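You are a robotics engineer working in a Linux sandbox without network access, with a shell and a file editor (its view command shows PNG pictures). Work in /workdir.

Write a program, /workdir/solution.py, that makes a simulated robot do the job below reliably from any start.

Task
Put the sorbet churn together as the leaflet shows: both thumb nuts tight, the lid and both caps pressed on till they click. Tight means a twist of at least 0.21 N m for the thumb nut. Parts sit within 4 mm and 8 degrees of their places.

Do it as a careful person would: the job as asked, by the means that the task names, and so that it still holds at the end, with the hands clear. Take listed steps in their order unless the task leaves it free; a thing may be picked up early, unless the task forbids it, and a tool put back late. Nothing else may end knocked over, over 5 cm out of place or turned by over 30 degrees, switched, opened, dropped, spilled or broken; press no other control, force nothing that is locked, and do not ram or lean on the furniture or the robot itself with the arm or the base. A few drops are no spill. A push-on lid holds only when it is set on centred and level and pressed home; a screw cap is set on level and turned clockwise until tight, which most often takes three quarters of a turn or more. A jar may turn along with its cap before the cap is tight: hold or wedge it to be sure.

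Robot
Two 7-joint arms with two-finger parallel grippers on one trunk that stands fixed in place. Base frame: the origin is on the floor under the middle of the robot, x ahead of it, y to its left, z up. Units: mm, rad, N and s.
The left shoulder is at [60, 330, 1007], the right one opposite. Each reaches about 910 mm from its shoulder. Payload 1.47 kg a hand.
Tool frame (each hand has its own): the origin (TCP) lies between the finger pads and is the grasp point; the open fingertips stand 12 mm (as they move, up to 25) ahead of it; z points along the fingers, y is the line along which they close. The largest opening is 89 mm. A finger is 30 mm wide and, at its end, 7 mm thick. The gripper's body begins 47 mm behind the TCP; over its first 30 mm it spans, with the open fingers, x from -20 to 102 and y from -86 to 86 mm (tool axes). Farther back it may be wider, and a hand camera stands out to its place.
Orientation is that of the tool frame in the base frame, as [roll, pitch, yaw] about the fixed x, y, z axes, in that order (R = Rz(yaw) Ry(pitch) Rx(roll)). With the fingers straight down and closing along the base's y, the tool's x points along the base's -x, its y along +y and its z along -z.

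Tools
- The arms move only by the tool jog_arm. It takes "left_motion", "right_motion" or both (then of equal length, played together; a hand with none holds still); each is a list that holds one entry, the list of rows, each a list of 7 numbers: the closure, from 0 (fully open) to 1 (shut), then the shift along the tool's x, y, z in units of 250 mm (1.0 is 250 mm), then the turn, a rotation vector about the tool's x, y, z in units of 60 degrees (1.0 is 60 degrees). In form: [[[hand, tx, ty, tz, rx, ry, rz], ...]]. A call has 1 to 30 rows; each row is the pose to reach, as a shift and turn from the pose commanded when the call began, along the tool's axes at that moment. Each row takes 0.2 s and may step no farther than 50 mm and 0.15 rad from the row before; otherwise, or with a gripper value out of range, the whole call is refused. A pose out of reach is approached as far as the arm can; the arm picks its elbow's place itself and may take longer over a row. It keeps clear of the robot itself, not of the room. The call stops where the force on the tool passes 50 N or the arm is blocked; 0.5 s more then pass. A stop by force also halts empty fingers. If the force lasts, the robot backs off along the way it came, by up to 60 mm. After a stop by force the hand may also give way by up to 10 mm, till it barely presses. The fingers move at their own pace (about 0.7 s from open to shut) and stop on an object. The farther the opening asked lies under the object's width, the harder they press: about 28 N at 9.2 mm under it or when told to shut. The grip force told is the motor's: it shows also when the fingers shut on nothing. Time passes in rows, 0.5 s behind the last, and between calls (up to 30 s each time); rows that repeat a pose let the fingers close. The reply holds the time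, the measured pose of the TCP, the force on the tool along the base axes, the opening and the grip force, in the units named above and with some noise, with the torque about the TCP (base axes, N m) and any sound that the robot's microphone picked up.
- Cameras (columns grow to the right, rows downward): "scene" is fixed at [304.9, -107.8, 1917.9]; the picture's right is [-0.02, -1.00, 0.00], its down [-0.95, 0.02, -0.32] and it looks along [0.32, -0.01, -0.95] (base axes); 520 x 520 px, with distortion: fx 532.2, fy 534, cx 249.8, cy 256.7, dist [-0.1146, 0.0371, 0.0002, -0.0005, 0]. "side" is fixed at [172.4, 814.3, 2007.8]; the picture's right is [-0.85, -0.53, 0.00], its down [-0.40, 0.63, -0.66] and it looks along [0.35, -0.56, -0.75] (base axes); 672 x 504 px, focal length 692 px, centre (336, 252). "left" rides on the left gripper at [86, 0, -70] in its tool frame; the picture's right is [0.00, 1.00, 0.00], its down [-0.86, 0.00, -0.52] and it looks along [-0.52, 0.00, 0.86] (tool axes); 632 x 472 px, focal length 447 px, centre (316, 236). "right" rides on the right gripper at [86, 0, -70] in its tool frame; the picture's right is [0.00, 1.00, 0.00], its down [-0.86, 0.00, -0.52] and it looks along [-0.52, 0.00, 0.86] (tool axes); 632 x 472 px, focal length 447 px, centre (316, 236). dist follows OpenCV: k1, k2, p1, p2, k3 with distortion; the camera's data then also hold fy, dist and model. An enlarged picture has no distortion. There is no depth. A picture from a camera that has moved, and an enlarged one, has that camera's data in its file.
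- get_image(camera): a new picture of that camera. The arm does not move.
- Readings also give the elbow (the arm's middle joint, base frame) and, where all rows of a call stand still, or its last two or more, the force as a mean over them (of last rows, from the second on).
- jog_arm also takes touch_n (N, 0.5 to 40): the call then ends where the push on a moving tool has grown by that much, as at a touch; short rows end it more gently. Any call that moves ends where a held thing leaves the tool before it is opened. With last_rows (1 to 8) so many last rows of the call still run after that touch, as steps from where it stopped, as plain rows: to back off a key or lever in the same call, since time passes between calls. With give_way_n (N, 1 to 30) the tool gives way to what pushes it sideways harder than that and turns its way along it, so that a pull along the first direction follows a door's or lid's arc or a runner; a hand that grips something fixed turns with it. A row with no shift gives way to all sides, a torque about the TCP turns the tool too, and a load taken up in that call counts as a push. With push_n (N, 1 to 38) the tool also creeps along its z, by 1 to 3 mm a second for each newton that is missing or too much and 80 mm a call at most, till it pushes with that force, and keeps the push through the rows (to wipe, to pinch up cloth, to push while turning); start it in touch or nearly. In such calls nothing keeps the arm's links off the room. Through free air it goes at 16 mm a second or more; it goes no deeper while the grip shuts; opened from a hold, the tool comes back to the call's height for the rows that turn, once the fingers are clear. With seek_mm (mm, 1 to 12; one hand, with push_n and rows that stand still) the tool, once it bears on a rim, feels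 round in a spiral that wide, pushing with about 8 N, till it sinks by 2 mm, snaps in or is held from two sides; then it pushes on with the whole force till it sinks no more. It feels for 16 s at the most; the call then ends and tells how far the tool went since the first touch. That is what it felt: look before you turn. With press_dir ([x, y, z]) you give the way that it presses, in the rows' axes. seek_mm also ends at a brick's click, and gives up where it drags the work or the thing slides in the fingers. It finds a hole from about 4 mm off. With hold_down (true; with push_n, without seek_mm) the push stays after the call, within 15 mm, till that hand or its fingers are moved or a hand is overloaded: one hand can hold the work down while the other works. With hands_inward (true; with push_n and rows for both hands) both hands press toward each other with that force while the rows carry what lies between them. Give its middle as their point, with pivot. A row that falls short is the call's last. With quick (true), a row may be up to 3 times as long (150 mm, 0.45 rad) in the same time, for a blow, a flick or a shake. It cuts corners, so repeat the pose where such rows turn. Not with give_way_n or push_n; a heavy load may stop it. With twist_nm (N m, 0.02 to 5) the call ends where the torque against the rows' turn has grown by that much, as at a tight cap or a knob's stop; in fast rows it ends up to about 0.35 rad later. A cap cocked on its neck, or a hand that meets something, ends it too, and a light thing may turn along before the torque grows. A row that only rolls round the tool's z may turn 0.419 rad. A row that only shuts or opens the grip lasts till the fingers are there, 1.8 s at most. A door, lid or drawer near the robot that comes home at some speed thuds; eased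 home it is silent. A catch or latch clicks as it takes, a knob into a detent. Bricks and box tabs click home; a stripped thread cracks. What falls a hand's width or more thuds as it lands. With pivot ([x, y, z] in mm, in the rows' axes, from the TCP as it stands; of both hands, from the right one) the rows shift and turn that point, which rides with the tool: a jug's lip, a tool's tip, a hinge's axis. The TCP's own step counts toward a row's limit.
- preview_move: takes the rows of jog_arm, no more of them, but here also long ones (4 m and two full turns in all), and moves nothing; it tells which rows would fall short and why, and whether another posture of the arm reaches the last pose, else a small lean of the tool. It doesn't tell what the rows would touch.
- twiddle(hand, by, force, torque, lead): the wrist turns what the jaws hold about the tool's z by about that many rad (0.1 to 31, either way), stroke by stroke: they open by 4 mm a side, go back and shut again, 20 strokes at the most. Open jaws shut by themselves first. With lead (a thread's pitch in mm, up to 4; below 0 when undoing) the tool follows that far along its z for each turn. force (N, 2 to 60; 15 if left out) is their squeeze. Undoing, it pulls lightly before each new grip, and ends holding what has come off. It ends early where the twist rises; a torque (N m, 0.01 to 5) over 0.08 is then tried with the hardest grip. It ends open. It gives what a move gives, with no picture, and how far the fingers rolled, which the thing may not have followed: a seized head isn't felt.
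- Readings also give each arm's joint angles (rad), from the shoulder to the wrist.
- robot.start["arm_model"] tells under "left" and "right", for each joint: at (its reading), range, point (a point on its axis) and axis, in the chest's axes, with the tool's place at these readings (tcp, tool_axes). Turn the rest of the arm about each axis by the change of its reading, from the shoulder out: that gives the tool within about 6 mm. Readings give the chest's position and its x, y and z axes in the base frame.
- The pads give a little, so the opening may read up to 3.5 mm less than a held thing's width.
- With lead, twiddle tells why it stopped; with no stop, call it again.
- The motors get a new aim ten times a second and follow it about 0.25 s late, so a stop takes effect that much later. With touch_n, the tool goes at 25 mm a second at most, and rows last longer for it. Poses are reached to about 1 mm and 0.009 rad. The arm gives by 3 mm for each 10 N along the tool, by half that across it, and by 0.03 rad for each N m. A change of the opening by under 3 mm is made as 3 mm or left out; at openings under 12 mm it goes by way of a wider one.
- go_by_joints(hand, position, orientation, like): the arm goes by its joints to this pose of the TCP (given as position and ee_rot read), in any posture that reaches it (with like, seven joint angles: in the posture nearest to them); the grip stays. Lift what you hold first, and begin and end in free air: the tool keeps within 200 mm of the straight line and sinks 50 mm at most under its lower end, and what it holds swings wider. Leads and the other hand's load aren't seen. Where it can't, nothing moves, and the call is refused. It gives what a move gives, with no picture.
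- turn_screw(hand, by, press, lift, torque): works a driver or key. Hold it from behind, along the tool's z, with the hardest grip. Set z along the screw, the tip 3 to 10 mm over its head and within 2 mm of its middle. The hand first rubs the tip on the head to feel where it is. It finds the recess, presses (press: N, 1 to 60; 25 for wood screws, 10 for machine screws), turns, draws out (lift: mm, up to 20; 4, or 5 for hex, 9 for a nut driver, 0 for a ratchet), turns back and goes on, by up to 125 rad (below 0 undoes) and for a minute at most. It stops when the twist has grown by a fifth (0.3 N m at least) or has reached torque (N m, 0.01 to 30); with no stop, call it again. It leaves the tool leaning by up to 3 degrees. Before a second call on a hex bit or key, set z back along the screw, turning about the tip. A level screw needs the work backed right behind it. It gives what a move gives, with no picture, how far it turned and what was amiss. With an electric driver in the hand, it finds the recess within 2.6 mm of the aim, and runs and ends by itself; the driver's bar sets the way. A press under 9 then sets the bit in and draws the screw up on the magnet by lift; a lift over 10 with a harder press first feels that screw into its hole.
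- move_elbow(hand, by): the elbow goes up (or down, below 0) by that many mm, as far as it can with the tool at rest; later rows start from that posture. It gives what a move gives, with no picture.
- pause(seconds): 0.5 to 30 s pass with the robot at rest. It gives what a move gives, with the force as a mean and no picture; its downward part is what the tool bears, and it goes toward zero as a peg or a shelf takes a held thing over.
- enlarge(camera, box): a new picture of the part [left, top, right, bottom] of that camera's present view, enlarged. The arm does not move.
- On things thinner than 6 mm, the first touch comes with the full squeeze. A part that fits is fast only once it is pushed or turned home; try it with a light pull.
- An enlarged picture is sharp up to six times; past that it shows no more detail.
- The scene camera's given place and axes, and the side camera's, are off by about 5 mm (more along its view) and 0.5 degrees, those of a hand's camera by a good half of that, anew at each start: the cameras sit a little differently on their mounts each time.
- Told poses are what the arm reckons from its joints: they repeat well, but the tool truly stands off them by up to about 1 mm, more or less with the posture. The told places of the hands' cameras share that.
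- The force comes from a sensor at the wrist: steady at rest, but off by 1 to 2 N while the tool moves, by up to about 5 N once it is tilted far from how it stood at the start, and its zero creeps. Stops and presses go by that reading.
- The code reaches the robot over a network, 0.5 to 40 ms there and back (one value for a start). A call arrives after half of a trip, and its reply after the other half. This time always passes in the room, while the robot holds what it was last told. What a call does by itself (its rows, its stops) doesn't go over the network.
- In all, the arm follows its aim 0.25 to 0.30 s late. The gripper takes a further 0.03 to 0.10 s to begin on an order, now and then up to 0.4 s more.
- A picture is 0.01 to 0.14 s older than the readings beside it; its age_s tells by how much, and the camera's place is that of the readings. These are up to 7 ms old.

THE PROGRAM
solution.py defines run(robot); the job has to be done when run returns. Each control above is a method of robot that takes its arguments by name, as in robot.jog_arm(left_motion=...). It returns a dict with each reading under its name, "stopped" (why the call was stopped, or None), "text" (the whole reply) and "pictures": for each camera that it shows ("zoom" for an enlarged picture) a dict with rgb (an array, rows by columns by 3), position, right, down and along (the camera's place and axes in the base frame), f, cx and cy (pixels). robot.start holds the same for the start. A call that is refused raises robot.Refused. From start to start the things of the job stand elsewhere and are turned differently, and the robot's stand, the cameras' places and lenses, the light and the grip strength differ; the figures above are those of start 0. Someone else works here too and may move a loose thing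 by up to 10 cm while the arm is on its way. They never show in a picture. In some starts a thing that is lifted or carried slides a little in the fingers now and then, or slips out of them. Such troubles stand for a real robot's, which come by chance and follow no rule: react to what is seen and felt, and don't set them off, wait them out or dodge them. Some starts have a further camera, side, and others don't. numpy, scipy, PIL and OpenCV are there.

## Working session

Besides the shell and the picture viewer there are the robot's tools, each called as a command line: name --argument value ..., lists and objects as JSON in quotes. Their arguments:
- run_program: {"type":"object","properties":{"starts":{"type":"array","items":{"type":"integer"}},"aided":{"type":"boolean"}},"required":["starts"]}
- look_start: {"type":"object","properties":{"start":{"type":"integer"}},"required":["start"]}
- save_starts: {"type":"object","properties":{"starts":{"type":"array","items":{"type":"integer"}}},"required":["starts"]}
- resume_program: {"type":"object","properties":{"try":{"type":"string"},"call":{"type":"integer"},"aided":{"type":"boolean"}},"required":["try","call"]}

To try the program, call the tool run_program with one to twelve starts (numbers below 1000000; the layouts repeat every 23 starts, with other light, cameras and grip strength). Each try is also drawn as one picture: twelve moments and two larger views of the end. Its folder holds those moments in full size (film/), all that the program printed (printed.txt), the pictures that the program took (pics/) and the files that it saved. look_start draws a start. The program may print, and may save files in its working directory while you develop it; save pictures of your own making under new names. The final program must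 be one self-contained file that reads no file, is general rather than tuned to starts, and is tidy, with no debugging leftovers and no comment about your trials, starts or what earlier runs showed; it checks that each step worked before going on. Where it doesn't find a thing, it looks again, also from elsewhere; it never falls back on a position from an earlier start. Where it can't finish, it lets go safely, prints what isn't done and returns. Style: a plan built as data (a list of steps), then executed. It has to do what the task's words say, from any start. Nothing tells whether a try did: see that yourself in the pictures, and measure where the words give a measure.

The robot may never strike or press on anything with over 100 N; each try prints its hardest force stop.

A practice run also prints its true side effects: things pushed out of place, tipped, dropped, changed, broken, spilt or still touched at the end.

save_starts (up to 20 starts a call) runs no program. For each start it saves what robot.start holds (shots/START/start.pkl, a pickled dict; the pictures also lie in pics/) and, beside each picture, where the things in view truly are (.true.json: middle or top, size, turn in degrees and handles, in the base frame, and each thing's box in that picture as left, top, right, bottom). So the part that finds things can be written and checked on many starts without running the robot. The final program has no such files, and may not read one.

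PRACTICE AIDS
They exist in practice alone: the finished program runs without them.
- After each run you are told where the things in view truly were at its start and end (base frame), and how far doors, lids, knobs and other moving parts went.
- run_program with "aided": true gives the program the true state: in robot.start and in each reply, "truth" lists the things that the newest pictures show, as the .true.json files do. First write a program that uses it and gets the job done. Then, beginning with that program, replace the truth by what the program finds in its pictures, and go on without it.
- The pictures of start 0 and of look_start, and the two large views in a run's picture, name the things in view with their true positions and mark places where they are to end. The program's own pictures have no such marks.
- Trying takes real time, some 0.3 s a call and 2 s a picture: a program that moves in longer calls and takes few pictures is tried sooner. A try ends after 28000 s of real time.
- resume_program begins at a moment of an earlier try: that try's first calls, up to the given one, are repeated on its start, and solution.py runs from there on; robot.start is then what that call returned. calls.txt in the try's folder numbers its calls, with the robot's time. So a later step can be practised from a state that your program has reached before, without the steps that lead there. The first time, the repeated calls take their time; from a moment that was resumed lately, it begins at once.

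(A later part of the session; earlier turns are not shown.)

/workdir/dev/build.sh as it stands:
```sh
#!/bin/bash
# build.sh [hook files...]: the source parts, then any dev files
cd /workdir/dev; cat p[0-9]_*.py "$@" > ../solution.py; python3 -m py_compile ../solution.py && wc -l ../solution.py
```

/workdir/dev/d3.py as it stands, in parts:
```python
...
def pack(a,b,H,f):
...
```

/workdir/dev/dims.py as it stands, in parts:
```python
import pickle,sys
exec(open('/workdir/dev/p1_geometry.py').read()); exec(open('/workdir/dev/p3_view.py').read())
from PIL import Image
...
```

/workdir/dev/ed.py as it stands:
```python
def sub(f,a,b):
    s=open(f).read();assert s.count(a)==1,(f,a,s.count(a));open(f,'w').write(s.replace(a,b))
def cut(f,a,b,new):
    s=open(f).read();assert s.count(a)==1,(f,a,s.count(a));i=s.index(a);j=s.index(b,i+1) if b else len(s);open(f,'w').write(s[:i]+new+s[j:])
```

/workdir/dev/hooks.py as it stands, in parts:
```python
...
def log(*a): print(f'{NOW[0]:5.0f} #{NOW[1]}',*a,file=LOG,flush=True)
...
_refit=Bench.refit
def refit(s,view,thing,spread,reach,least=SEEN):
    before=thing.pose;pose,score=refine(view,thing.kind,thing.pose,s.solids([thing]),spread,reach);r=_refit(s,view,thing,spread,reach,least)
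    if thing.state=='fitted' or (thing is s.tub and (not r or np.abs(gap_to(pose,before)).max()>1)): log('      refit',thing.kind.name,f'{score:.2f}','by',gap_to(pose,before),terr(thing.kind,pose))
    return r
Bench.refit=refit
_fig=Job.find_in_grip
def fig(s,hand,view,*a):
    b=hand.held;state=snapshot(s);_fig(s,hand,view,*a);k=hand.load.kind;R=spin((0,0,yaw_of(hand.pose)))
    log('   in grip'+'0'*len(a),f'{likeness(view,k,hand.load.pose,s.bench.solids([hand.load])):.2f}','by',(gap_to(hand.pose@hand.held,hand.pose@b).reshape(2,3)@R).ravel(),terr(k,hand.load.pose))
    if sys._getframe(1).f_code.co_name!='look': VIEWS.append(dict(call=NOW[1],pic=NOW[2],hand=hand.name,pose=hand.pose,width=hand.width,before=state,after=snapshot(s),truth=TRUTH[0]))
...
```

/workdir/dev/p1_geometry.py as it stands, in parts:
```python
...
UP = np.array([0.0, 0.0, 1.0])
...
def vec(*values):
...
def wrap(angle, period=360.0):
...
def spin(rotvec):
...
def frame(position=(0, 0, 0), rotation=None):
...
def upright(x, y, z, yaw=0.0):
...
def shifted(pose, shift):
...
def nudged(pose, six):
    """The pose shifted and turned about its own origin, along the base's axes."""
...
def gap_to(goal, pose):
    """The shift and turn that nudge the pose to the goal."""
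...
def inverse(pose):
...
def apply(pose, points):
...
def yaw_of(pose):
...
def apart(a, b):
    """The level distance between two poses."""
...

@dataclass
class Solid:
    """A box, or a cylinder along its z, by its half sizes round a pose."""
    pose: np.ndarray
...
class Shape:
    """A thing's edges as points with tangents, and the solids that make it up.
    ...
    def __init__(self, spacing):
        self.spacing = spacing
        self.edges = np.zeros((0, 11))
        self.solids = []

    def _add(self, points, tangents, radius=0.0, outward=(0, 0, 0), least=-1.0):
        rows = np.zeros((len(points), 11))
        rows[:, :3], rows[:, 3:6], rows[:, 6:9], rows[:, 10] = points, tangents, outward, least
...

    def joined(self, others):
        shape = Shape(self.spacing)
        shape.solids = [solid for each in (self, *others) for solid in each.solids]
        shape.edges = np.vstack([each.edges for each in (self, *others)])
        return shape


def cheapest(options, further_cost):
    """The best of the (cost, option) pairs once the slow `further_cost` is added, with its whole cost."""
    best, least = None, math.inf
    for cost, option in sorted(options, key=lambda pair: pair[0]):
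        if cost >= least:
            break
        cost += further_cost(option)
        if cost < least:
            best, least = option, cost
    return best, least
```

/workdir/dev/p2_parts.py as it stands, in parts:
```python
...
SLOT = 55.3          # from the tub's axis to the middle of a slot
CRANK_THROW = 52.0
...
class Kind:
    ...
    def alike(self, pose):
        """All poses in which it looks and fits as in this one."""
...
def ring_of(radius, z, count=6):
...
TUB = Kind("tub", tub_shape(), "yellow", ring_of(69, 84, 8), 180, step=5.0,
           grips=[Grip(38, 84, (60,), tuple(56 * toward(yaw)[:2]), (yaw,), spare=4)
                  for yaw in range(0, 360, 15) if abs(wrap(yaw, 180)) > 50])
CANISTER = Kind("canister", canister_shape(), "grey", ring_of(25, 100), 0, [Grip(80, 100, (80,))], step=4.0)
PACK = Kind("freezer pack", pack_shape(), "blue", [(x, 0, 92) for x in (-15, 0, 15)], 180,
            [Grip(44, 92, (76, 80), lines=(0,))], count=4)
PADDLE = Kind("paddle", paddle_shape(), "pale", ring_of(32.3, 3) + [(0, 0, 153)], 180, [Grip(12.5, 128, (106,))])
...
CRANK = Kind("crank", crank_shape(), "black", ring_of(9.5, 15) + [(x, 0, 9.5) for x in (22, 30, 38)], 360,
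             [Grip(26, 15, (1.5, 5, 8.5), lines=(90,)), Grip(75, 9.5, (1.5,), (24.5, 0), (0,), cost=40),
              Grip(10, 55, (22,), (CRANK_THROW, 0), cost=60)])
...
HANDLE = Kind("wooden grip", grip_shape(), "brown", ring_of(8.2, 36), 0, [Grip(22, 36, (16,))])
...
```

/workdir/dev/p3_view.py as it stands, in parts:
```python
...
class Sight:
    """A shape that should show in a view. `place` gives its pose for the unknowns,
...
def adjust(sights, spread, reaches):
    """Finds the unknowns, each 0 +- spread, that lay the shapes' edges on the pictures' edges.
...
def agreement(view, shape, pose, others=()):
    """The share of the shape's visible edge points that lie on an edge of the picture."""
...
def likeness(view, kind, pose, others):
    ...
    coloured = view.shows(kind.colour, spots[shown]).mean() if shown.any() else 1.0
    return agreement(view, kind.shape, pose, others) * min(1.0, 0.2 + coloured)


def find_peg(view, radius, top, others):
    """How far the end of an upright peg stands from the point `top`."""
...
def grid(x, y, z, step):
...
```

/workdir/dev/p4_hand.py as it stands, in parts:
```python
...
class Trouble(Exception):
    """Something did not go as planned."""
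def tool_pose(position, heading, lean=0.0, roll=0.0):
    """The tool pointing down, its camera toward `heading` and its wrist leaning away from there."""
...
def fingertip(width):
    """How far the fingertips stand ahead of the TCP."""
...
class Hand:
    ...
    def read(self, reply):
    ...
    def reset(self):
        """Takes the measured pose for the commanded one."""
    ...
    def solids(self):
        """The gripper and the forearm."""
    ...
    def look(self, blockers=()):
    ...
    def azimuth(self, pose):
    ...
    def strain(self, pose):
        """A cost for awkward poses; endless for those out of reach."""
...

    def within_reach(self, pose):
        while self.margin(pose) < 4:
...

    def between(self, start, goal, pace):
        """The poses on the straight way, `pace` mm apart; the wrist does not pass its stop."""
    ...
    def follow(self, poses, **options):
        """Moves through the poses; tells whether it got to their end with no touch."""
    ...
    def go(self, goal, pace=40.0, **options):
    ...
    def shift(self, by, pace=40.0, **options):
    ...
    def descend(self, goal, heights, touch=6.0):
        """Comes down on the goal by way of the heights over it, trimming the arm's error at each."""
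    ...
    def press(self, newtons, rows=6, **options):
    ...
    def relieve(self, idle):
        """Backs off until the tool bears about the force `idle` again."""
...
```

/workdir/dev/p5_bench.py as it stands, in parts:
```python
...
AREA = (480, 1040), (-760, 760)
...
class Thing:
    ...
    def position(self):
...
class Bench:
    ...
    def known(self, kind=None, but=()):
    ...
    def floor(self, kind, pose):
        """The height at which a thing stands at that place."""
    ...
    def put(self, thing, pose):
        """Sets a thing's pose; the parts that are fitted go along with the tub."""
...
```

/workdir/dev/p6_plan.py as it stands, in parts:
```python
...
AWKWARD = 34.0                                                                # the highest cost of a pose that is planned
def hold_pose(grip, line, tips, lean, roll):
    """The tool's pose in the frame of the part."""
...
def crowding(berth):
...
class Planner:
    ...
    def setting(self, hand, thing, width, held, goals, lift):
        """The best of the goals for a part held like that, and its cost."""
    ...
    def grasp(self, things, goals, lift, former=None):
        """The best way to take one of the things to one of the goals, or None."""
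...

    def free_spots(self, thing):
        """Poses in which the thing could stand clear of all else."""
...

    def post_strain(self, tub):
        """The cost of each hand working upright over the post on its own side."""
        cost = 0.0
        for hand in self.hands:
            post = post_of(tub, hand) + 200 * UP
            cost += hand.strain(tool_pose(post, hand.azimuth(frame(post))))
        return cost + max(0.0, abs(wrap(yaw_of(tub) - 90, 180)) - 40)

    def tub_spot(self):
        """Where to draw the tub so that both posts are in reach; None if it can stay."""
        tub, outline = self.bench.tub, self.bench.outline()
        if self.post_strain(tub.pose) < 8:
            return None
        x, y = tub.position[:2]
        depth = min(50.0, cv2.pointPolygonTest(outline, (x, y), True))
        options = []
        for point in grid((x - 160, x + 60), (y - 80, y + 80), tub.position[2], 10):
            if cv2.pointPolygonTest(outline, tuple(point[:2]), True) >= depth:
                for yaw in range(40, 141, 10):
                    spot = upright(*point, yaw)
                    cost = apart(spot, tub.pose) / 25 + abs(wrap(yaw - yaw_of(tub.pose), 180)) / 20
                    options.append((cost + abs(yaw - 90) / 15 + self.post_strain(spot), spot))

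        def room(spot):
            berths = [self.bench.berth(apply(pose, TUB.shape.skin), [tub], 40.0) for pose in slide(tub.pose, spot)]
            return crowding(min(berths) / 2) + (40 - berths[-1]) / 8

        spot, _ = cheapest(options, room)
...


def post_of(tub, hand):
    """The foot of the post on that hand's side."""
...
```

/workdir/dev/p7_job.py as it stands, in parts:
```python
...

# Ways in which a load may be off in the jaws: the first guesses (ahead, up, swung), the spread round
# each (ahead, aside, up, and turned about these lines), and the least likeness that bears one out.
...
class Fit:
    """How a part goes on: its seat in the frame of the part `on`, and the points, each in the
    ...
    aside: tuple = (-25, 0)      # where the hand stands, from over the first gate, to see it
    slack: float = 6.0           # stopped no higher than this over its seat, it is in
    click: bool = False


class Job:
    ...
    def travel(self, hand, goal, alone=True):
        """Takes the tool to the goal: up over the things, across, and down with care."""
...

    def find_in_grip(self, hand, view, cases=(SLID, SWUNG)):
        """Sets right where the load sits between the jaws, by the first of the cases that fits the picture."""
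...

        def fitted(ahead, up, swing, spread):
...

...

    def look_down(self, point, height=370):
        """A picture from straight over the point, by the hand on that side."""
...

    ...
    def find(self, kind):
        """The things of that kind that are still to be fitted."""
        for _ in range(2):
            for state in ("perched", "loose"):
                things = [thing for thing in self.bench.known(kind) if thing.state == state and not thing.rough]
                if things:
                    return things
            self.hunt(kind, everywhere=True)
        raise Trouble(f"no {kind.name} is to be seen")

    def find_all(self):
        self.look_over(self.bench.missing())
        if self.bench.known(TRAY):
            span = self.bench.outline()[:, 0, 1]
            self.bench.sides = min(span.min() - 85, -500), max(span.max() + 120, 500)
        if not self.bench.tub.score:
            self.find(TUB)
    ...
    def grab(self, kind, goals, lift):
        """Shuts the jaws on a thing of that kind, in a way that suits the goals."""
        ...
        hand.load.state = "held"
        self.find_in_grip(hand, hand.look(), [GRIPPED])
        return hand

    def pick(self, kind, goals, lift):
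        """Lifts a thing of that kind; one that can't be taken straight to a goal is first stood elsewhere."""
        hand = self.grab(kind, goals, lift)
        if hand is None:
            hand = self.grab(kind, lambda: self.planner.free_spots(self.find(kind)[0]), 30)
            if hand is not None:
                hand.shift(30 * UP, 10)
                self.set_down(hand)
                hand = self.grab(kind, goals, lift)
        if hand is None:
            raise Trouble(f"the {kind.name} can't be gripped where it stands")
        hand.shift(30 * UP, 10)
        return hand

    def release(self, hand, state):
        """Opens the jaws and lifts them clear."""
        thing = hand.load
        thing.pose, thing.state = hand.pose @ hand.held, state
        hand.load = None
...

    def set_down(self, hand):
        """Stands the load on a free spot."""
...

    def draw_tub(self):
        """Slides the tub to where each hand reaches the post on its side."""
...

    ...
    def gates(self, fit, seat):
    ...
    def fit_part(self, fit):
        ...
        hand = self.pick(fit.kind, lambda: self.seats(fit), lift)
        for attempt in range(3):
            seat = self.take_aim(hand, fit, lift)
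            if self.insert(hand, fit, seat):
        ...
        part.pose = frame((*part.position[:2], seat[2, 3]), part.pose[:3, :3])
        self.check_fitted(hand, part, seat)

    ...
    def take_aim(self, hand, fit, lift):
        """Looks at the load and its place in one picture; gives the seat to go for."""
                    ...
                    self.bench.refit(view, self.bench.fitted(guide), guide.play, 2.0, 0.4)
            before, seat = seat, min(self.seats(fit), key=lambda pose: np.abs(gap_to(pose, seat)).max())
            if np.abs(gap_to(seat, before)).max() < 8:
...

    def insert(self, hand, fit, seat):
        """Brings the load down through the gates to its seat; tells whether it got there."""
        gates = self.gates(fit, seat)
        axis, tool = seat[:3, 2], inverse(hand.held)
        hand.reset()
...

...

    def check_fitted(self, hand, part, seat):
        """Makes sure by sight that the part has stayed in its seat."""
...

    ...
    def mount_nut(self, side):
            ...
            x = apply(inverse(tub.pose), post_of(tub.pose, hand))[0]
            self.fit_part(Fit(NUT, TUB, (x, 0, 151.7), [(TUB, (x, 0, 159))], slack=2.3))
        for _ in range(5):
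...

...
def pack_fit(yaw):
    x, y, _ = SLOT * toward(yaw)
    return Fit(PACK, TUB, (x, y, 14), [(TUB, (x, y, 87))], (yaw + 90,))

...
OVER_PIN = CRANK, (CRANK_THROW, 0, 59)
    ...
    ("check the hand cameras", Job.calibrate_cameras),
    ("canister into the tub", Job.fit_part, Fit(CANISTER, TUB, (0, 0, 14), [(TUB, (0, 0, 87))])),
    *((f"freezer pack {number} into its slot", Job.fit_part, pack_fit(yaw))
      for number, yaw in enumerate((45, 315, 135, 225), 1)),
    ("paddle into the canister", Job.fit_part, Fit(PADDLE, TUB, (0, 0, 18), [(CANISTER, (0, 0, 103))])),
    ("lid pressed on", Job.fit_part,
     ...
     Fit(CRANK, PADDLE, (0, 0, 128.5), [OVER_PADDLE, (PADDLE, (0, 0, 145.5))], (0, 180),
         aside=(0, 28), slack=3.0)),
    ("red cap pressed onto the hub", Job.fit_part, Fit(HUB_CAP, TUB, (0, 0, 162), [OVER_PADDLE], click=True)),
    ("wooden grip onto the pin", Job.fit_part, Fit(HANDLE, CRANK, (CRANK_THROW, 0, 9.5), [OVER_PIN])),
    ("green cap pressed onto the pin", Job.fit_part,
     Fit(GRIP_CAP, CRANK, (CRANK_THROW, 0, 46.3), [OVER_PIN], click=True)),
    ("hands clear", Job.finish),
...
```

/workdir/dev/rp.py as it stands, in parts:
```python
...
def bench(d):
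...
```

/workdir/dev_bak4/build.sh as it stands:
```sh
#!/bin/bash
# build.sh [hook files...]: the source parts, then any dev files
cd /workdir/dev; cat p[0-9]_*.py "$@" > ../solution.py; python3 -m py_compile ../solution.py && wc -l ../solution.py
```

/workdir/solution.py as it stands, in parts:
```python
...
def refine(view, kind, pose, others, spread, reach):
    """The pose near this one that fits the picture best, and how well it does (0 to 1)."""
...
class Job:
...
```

```bash
cd /workdir/dev
cat > e1.py <<'EOF'
exec(open('ed.py').read())
# composite scoring
sub('p1_geometry.py','''        self.solids = []

    def _add''','''        self.solids = []
        self.core = None         # of a joined shape: all its solids, but only its first part's edges

    def _add''')
cut('p1_geometry.py','    def joined(self, others):','\n\ndef cheapest','''    def joined(self, others):
        shape, core = Shape(self.spacing), Shape(self.spacing)
        shape.solids = core.solids = [solid for each in (self, *others) for solid in each.solids]
        shape.edges, core.edges, shape.core = np.vstack([each.edges for each in (self, *others)]), self.edges, core
        return shape
''')
sub('p3_view.py','''    return agreement(view, kind.shape, pose, others) * min(1.0, 0.2 + coloured)''',
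'''    edged = max(agreement(view, shape, pose, others) for shape in (kind.shape, kind.shape.core) if shape)
    return edged * min(1.0, 0.2 + coloured)''')
# in grip
cut('p7_job.py','# Ways in which a load may be off','\n\n@dataclass','''# Ways in which a load may be off in the jaws: the first guesses (ahead, up, swung), and the spread
# round each (ahead, aside, up, and turned about these lines).
GRIPPED = [(ahead, 0, 0) for ahead in (0, 2, -2)], (1.5, 0.3, 0.08, 0.3, 0.3, 1.5)
HELD = [(0, 0, swing) for swing in (0, 2, -2, 5, -5, 9, -9)], (0.7, 0.1, 0.1, 0.3, 1.2, 0.6)
SLID = [(0, -slid, swing) for slid in (0, 4, 8) for swing in (0, 6, -6, 14, -14)], (0.7, 0.1, 2, 0.3, 2.5, 0.6)

# Where a load that bears on an edge is tried next, from where it was aimed.
HOPS = [vec(0, 0, 0), *ring_of(1.2, 0), *ring_of(2.3, 0, 10)]
''')
sub('p7_job.py','''    slack: float = 6.0           # stopped no higher than this over its seat, it is in
''','''    slack: float = 6.0           # stopped no higher than this over its seat, it is in
    peg: float = 0.0             # the radius of the stud or pin whose end is just under the first gate
    droop: float = 0.0           # how it settles about its y once it is let go
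''')
cut('p7_job.py','    def find_in_grip(','    def look_down','''    def find_in_grip(self, hand, view, case=None):
        """Sets right where the load sits between the jaws; a load that has slid shows in their opening."""
        starts, spread = case or (SLID if abs(hand.width - hand.load_width) > 0.15 else HELD)
        kind, others, former = hand.load.kind, self.bench.solids([hand.load]), hand.pose @ hand.held
        pinch = upright(*apply(hand.pose, (0, 0, fingertip(hand.width) - 6)), yaw_of(hand.pose))
        swing_cost = 0.004 if starts is SLID[0] else 0.002 + 0.3 / kind.top
        finds = [(max(0.45, likeness(view, kind, former, others) + 0.04 * (case is None)), former)]
        for ahead, up, swing in starts:
            start = nudged(frame(), vec(ahead, 0, up, 0, swing, 0)) @ inverse(pinch) @ former
            sight = Sight(view, kind.shape, lambda x, start=start: pinch @ nudged(frame(), x) @ start, others)
            pose = sight.place(adjust([sight], spread, np.geomspace(2.5, 0.5, 5)))
            cost = np.abs(gap_to(pose, former)) @ (0.015, 0.015, 0.004, swing_cost, swing_cost, 0)
            finds.append((likeness(view, kind, pose, others) - cost, pose))
        hand.load.pose = max(finds, key=lambda find: find[0])[1]
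        hand.held, hand.load_width = inverse(hand.pose) @ hand.load.pose, hand.width

''')
sub('p7_job.py','hand.look(), [GRIPPED])','hand.look(), GRIPPED)')
# fitting
cut('p7_job.py','        for attempt in range(3):\n            seat = self.take_aim','        self.check_fitted(hand, part, seat)','''        for _ in range(2):
            seat = self.take_aim(hand, fit, lift)
            if self.insert(hand, fit, seat):
                break
            if not hand.go(hand.within_reach(shifted(seat @ inverse(hand.held), lift * UP)), 3, touch_n=6):
                hand.shift(-2 * UP, 2)
                self.release(hand, "perched")
                raise Trouble(f"the {fit.kind.name} sticks on its way in")
        else:
            raise Trouble(f"the {fit.kind.name} does not go in")
        part = hand.load
        self.release(hand, "fitted")
        part.pose = frame((*part.position[:2], seat[2, 3]), spin((0, 0, yaw_of(part.pose))) @ spin((0, fit.droop, 0)))
''')
sub('p7_job.py','self.check_fitted(hand, part, seat)','self.check_fitted(hand, part)')
sub('p7_job.py','def check_fitted(self, hand, part, seat)','def check_fitted(self, hand, part)')
sub('p7_job.py','''            before, seat = seat, min(''','''            if fit.peg:
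                guide, top = self.bench.fitted(fit.on), self.gates(fit, seat)[0][:3, 3] - 3 * UP
                self.bench.put(guide, shifted(guide.pose, find_peg(view, fit.peg, top, self.bench.solids([guide]))))
            before, seat = seat, min(''')
cut('p7_job.py','        gates = self.gates(fit, seat)\n        axis','    def check_fitted','''        gates, tool = self.gates(fit, seat), inverse(hand.held)
        hand.reset()
        hand.heard = ""
        hand.go(shifted(gates[0] @ tool, max(12.0, self.height_over(hand, gates[0]) - 3) * UP), 10)
        idle = hand.force
        hand.descend(gates[0] @ tool, (8, 4))
        for gate in gates:
            if self.height_over(hand, gate) > 0.5 and not self.sink(hand, nudged(gate @ tool, hand.trim), gate, idle):
                return False
        beyond = shifted(hand.aim, -(self.height_over(hand, seat) + 7) * seat[:3, 2])
        if not self.sink(hand, beyond, seat, idle, fit.slack):
            return False
        for newtons in (12, 18, 24) if fit.click else ():
            hand.press(newtons)
            if "snap" in hand.heard:
                break
        hand.relieve(idle)
        return "snap" in hand.heard or not fit.click

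    @staticmethod
    def height_over(hand, goal):
        return (hand.pose @ hand.held - goal)[2, 3]

    def sink(self, hand, aim, goal, idle, slack=1.5):
        """Lowers the tool toward its aim, easing the load past edges; tells whether it reached the goal."""
        def there():
            return self.height_over(hand, goal) < slack or "snap" in hand.heard

        hand.follow(hand.between(hand.aim, aim, 2.0), touch_n=5)
        hops, edge = list(np.diff(HOPS, axis=0)), math.inf
        while not there():
            if self.height_over(hand, goal) < edge - 2:
                self.find_in_grip(hand, hand.look())
                edge = self.height_over(hand, goal)
                if not there():
                    hand.press(8)
                    hand.relieve(idle)
                if self.height_over(hand, goal) > edge - 1:
                    continue
            else:
                hand.relieve(idle)
                over = shifted(hand.aim, 2.5 * UP)
                if not hops or not hand.follow([over, over, shifted(over, hops.pop(0))], touch_n=6):
                    return False
            if not there():
                hand.shift((aim - hand.aim)[2, 3] * goal[:3, 2], 1.5, touch_n=4)
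        return True

''')
sub('p7_job.py','[(TUB, (x, 0, 159))], slack=2.3)','[(TUB, (x, 0, 159))], slack=2.3, peg=4.0)')
sub('p7_job.py','(yaw + 90,))','(yaw + 90,), slack=20.0)')
sub('p7_job.py','Fit(CANISTER, TUB, (0, 0, 14), [(TUB, (0, 0, 87))])),','\n     Fit(CANISTER, TUB, (0, 0, 14), [(TUB, (0, 0, 87))], slack=12.0)),')
sub('p7_job.py','Fit(PADDLE, TUB, (0, 0, 18), [(CANISTER, (0, 0, 103))])),','\n     Fit(PADDLE, TUB, (0, 0, 18), [(CANISTER, (0, 0, 103))], slack=12.0)),')
sub('p7_job.py','aside=(0, 28), slack=3.0)','aside=(0, 28), slack=3.0, droop=2.0)')
sub('p7_job.py','Fit(HANDLE, CRANK, (CRANK_THROW, 0, 9.5), [OVER_PIN])),','\n     Fit(HANDLE, CRANK, (CRANK_THROW, 0, 9.5), [OVER_PIN], peg=4.9)),')
sub('p7_job.py','[OVER_PIN], click=True)','[OVER_PIN], peg=4.9, click=True)')
s=open('p7_job.py').read().replace('Job.fit_part, \n','Job.fit_part,\n');open('p7_job.py','w').write(s)
# staging
cut('p7_job.py','    def pick(self','    def release','''    def pick(self, kind, goals, lift):
        """Lifts a thing of that kind; one that can't be taken straight to a goal is first stood elsewhere."""
        hand = self.grab(kind, goals, lift)
        if hand is None:
            thing = self.find(kind)[0]
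            spots = self.planner.free_spots(
                thing, lambda spot: self.planner.grasp([replace(thing, pose=spot)], goals(), lift))
            hand = self.grab(kind, lambda: spots, 30)
            if hand is not None:
                hand.shift(30 * UP, 10)
                self.set_down(hand, spots)
                hand = self.grab(kind, goals, lift)
        if hand is None:
            raise Trouble(f"the {kind.name} can't be gripped where it stands")
        hand.shift(30 * UP, 10)
        return hand

''')
cut('p7_job.py','    def set_down(self','    def draw_tub','''    def set_down(self, hand, spots):
        """Stands the load on one of the spots."""
        thing = hand.load
        for _ in range(2):
            spot, _ = self.planner.setting(hand, thing, hand.width, hand.held, spots, 30)
            if spot is None:
                raise Trouble(f"there is no free spot for the {thing.kind.name}")
            held = hand.held
            self.travel(hand, shifted(spot @ inverse(held), 25 * UP))
            self.look(hand)
            if np.abs(gap_to(hand.held, held)).max() < 2:
                break
        idle = hand.force
        hand.shift(-40 * UP, 2, touch_n=4)
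        hand.relieve(idle)
        self.release(hand, "loose")
        thing.pose, thing.askew = spot, False

''')
sub('p7_job.py','                self.set_down(hand)\n','                self.set_down(hand, self.planner.free_spots(hand.load))\n')
cut('p6_plan.py','    def free_spots(self','    def post_strain','''    def free_spots(self, thing, usable=bool):
        """Poses in which the thing could stand clear of all else."""
        outline, spots, chosen, refused = self.bench.outline(), [], [], []
        radius = np.abs(thing.kind.shape.bounds)[:, :2].max()
        for point in grid(*AREA, 0, 30):
            inside = cv2.pointPolygonTest(outline, tuple(point[:2]), True)
            if inside > min(radius, 40) and min(hand.upright_strain(point + 800 * UP) for hand in self.hands) < 5:
                for yaw in (0, 90) if thing.kind.period else (0,):
                    pose = upright(*point[:2], self.bench.floor(thing.kind, frame(point)), yaw)
                    berth = self.bench.berth(apply(pose, thing.kind.shape.skin), [thing], 45.0)
                    if berth > 12:
                        spots.append((apart(pose, thing.pose) / 10 - berth, pose))
        for _, pose in sorted(spots, key=lambda spot: spot[0]):
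            if len(chosen) < 6 and all(np.abs(gap_to(pose, other)).max() > 50 for other in refused):
                (chosen if usable(pose) else refused).append(pose)
        return [alike for pose in chosen for alike in thing.kind.alike(pose)]

''')
sub('p6_plan.py','usable=bool','usable=lambda spot: True')
cut('p6_plan.py','    def post_strain','        x, y = tub.position[:2]','''    def post_strain(self, tub):
        """The cost of each hand working upright over the post on its own side."""
        cost = sum(hand.upright_strain(post_of(tub, hand) + 200 * UP) for hand in self.hands)
        return cost + max(0.0, abs(wrap(yaw_of(tub) - 90, 180)) - 40)

    def slot_strain(self, tub):
        """The cost of the worst slot for the hand on the side of the packs."""
        packs = [pack.position[1] for pack in self.bench.known(PACK) if pack.state == "loose"]
        if not packs:
            return 0.0
        hand, grip = self.hands[int(np.mean(packs) < 0)], PACK.grips[0]
        holds = [hold_pose(grip, line, grip.tips[0], lean, 0) for line in (0, 180) for lean in (12, 24)]
        slots = [tub @ upright(0, 0, 105, yaw) @ upright(SLOT, 0, 0, 90) for yaw in (45, 135, 225, 315)]
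        return min(20.0, max(min(hand.strain(slot @ hold) for hold in holds) for slot in slots))

    def tub_spot(self):
        """Where to draw the tub so that its posts and slots are in reach; None if it can stay."""
        tub, outline = self.bench.tub, self.bench.outline()
        if self.post_strain(tub.pose) < 8 and self.slot_strain(tub.pose) < 12:
            return None
''')
sub('p6_plan.py','''            return crowding(min(berths) / 2) + (40 - berths[-1]) / 8
''','''            return crowding(min(berths) / 2) + (40 - berths[-1]) / 8
''')
sub('p6_plan.py','''                    options.append((cost + abs(yaw - 90) / 15 + self.post_strain(spot), spot))
''','''                    cost += abs(yaw - 90) / 15 + self.post_strain(spot)
                    if cost < AWKWARD:
                        options.append((cost + self.slot_strain(spot), spot))
''')
sub('p6_plan.py','tub.position[2], 10):','tub.position[2], 13):')
sub('p4_hand.py','''    def within_reach(self''','''    def upright_strain(self, point):
        return self.strain(tool_pose(point, self.azimuth(frame(point))))

    def within_reach(self''')
EOF
python3 e1.py && cat o5.py | head -40
```

```text
exec(open('/workdir/dev/load.py').read())
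NAMES={'churn tub':TUB,'steel canister':CANISTER,'churn paddle':PADDLE,'canister lid':LID,'baking tray':TRAY,**{k.name:k for k in PARTS}}
def hp(p): return f'h{yaw_of(p):.0f} t{math.degrees(math.asin(p[2,0])):.0f}'
def truejob(s):
    class Rb: start=start(s)
    job=Job(Rb);b=job.bench;T=true(s)
    for x in T:
        k=NAMES[x['name']]
        if k is TRAY: continue
        t=[t for t in b.things if t.kind is k and not t.score][0];t.pose=upright(*x['centre'][:2],x['foot_top_z'][0],x['yaw']);t.score=1;t.rough=False
        if k is CRANK: t.pose=t.pose@frame((-24.5,0,0))
    tr=[t for t in b.things if t.kind is TRAY];bar=b.known(BAR)[0].pose;can=b.known(CANISTER)[0].pose
    red=b.known(HUB_CAP)[0].pose
    tr[0].pose=red@frame((-118,-22,-4));tr[1].pose=can@frame((-60,-48,-4))
    for t in tr: t.score=1;t.rough=False
    b.things+=[Thing(RACK,p.pose,1,'fixed',False) for p in b.known(PACK)]
    sp=b.outline()[:,0,1];b.sides=sp.min()-85,sp.max()+120
    return job
if __name__=='__main__':
  for s in map(int,sys.argv[1:]):
    job=truejob(s);b=job.bench;P=job.planner;t0=time.time();out=[]
    spot=P.tub_spot()
    if spot is not None:
        g=P.grasp([b.tub],[spot],0);out.append(f"tub{b.tub.position[:2].round()}{yaw_of(b.tub.pose):.0f}>{spot[:2,3].round()}{yaw_of(spot):.0f} s{P.post_strain(spot):.0f} {g and g.hand.name[0]+hp(g.pose)}");b.tub.pose=spot
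    b.tub.pose=min(TUB.alike(b.tub.pose),key=lambda p:abs(wrap(yaw_of(p)-90)))
    for name,act,*a in PLAN:
        if act is not Job.fit_part: continue
        fit=a[0];seats=job.seats(fit);lift=(job.gates(fit,seats[0])[0]-seats[0])[2,3]+15;t1=time.time()
        g=P.grasp(job.find(fit.kind),seats,lift)
        if g is None:
            out.append(fit.kind.name[-4:]+':NONE');th=job.find(fit.kind)[0];th.pose=seats[0];th.state='fitted';continue
        seat,c=P.setting(g.hand,g.thing,g.grip.width,g.held,seats,lift)
        out.append(f"{fit.kind.name[-4:]}:{g.hand.name[0]}{hp(g.pose)} m{g.hand.margin(g.pose):.0f}"+(f" b{bb:.0f}" if (bb:=P.berth(g.pose,g.opening,[g.thing]))<6 else '')+(f" C{c:.0f}" if c>14 else '')+(f" [{time.time()-t1:.0f}s]" if time.time()-t1>3 else ''))
        g.thing.pose=seat;g.thing.state='fitted'
    print(s,' | '.join(out))
```

```bash
cd /workdir/dev; (python3 o5.py 0 1 2 3 4 5 6 7 8 9 > /tmp/a.txt 2>&1 &  python3 o5.py 10 11 12 13 14 15 16 17 18 19 > /tmp/b.txt 2>&1; wait); cat /tmp/a.txt /tmp/b.txt | python3 -c "
import sys
for l in sys.stdin:
    p=l.strip().split(' | ');print(p[0][:70],[x for x in p[1:] if 'NONE' in x or ' C' in x or '[' in x])"
```

```text
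0 tub[ 627. -128.]-148>[ 610. -117.]-90 s0 rh2 t12 ['pack:rh86 t12 m136 C14', 'pack:rh-94 t12 m134 C21']
1 tub[758.  32.]82>[624.  30.]90 s0 lh-68 t18 ['pack:rh92 t30 m172 C18', 'pack:rh92 t12 m169 C21']
2 tub[648. -65.]-179>[644. -67.]110 s0 lh16 t18 ['pack:rh-89 t30 m166 C18', 'pack:rh-89 t12 m164 C21']
3 tub[669.  61.]-178>[639.  20.]100 s0 lh2 t18 ['pack:rh-84 t30 m178 C18']
4 tub[758.  13.]177>[650.  11.]100 s0 lh-3 t24 ['pack:rh83 t30 m177 C18', 'pack:rh83 t12 m176 C21']
5 tub[678. -17.]-71>[661. -19.]-80 s0 lh-41 t18 ['pack:rh-78 t30 m135 C18', 'pack:rh-78 t12 m133 C21']
6 tub[644. -13.]27>[640. -15.]90 s0 rh12 t18 ['pack:rh-65 t12 m94 C18', 'pack:rh-65 t24 m139 C18', 'pack:rh-65 t12 m136 C21']
7 tub[679. -69.]9>[662. -71.]-70 s0 rh39 t18 ['pack:rh-79 t30 m171 C18', 'pack:rh-79 t12 m171 C21']
8 tub[702. -26.]-171>[659. -28.]-90 s0 rh-6 t18 ['pack:rh80 t30 m166 C18', 'pack:rh80 t24 m167 C18', 'pack:rh80 t12 m163 C21']
9 tub[ 717. -195.]-176>[ 622. -145.]130 s0 rh19 t18 ['pack:rh-71 t12 m96 C21', 'pack:rh-71 t12 m167 C14']
10 tub[ 633. -137.]-173>[ 629. -126.]110 s0 lh22 t18 ['pack:rh-77 t12 m154 C22', 'pack:rh-77 t12 m185 C22']
11 ster:rh-5 t24 m44 ['pack:rh-65 t12 m104 C14', 'pack:rh-65 t12 m130 C21']
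12 tub[682.  43.]-157>[626.  28.]-90 s0 rh8 t18 ['pack:rh91 t30 m175 C18', 'pack:rh91 t12 m171 C21']
13 tub[ 654. -131.]-171>[ 637. -120.]120 s0 rh39 t18 ['pack:rh-93 t12 m152 C21', 'pack:rh-93 t30 m151 C18', 'pack:rh87 t12 m151 C15']
14 ster:rh-9 t18 m114 ['pack:rh81 t12 m143 C14', 'pack:rh81 t12 m149 C21']
15 tub[682. -56.]10>[639. -58.]-60 s0 lh10 t18 ['pack:rh91 t12 m172 C21', 'pack:rh91 t30 m170 C18']
16 tub[699. -80.]89>[630. -82.]90 s0 lh-61 t18 ['pack:rh-80 t12 m159 C14', 'pack:rh-80 t12 m165 C21']
17 tub[730.  -9.]-87>[661. -24.]-90 s0 lh-57 t18 ['pack:rh85 t30 m170 C18', 'pack:rh85 t24 m169 C18', 'pack:rh85 t12 m166 C21']
18 tub[697.  32.]170>[641.  17.]100 s0 lh-10 t18 ['pack:rh-74 t30 m138 C18', 'pack:rh-74 t12 m131 C21']
19 tub[665. -33.]-14>[635.  -9.]-70 s0 lh-14 t18 ['pack:rh91 t30 m149 C18', 'pack:rh-89 t12 m144 C21']
```

```bash
cd /workdir/dev; sed -i 's/^def fig(s,hand,view,\*a):/def fig(s,hand,view,*a):/' hooks.py; python3 - <<'EOF'
exec(open('ed.py').read())
sub('hooks.py',"pose,score=refine(view,thing.kind,thing.pose,s.solids([thing]),spread,reach);r=_refit(s,view,thing,spread,reach,least)","r=_refit(s,view,thing,spread,reach,least);pose,score=thing.pose,thing.score*r")
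sub('hooks.py',"_fig=Job.find_in_grip","""_peg=find_peg
def find_peg(*a):
    r=_peg(*a);log('      peg',r);return r
_fig=Job.find_in_grip""")
EOF
./build.sh hooks.py; python3 -m pyflakes ../solution.py 2>/dev/null | head
```

```text
2082 ../solution.py
```

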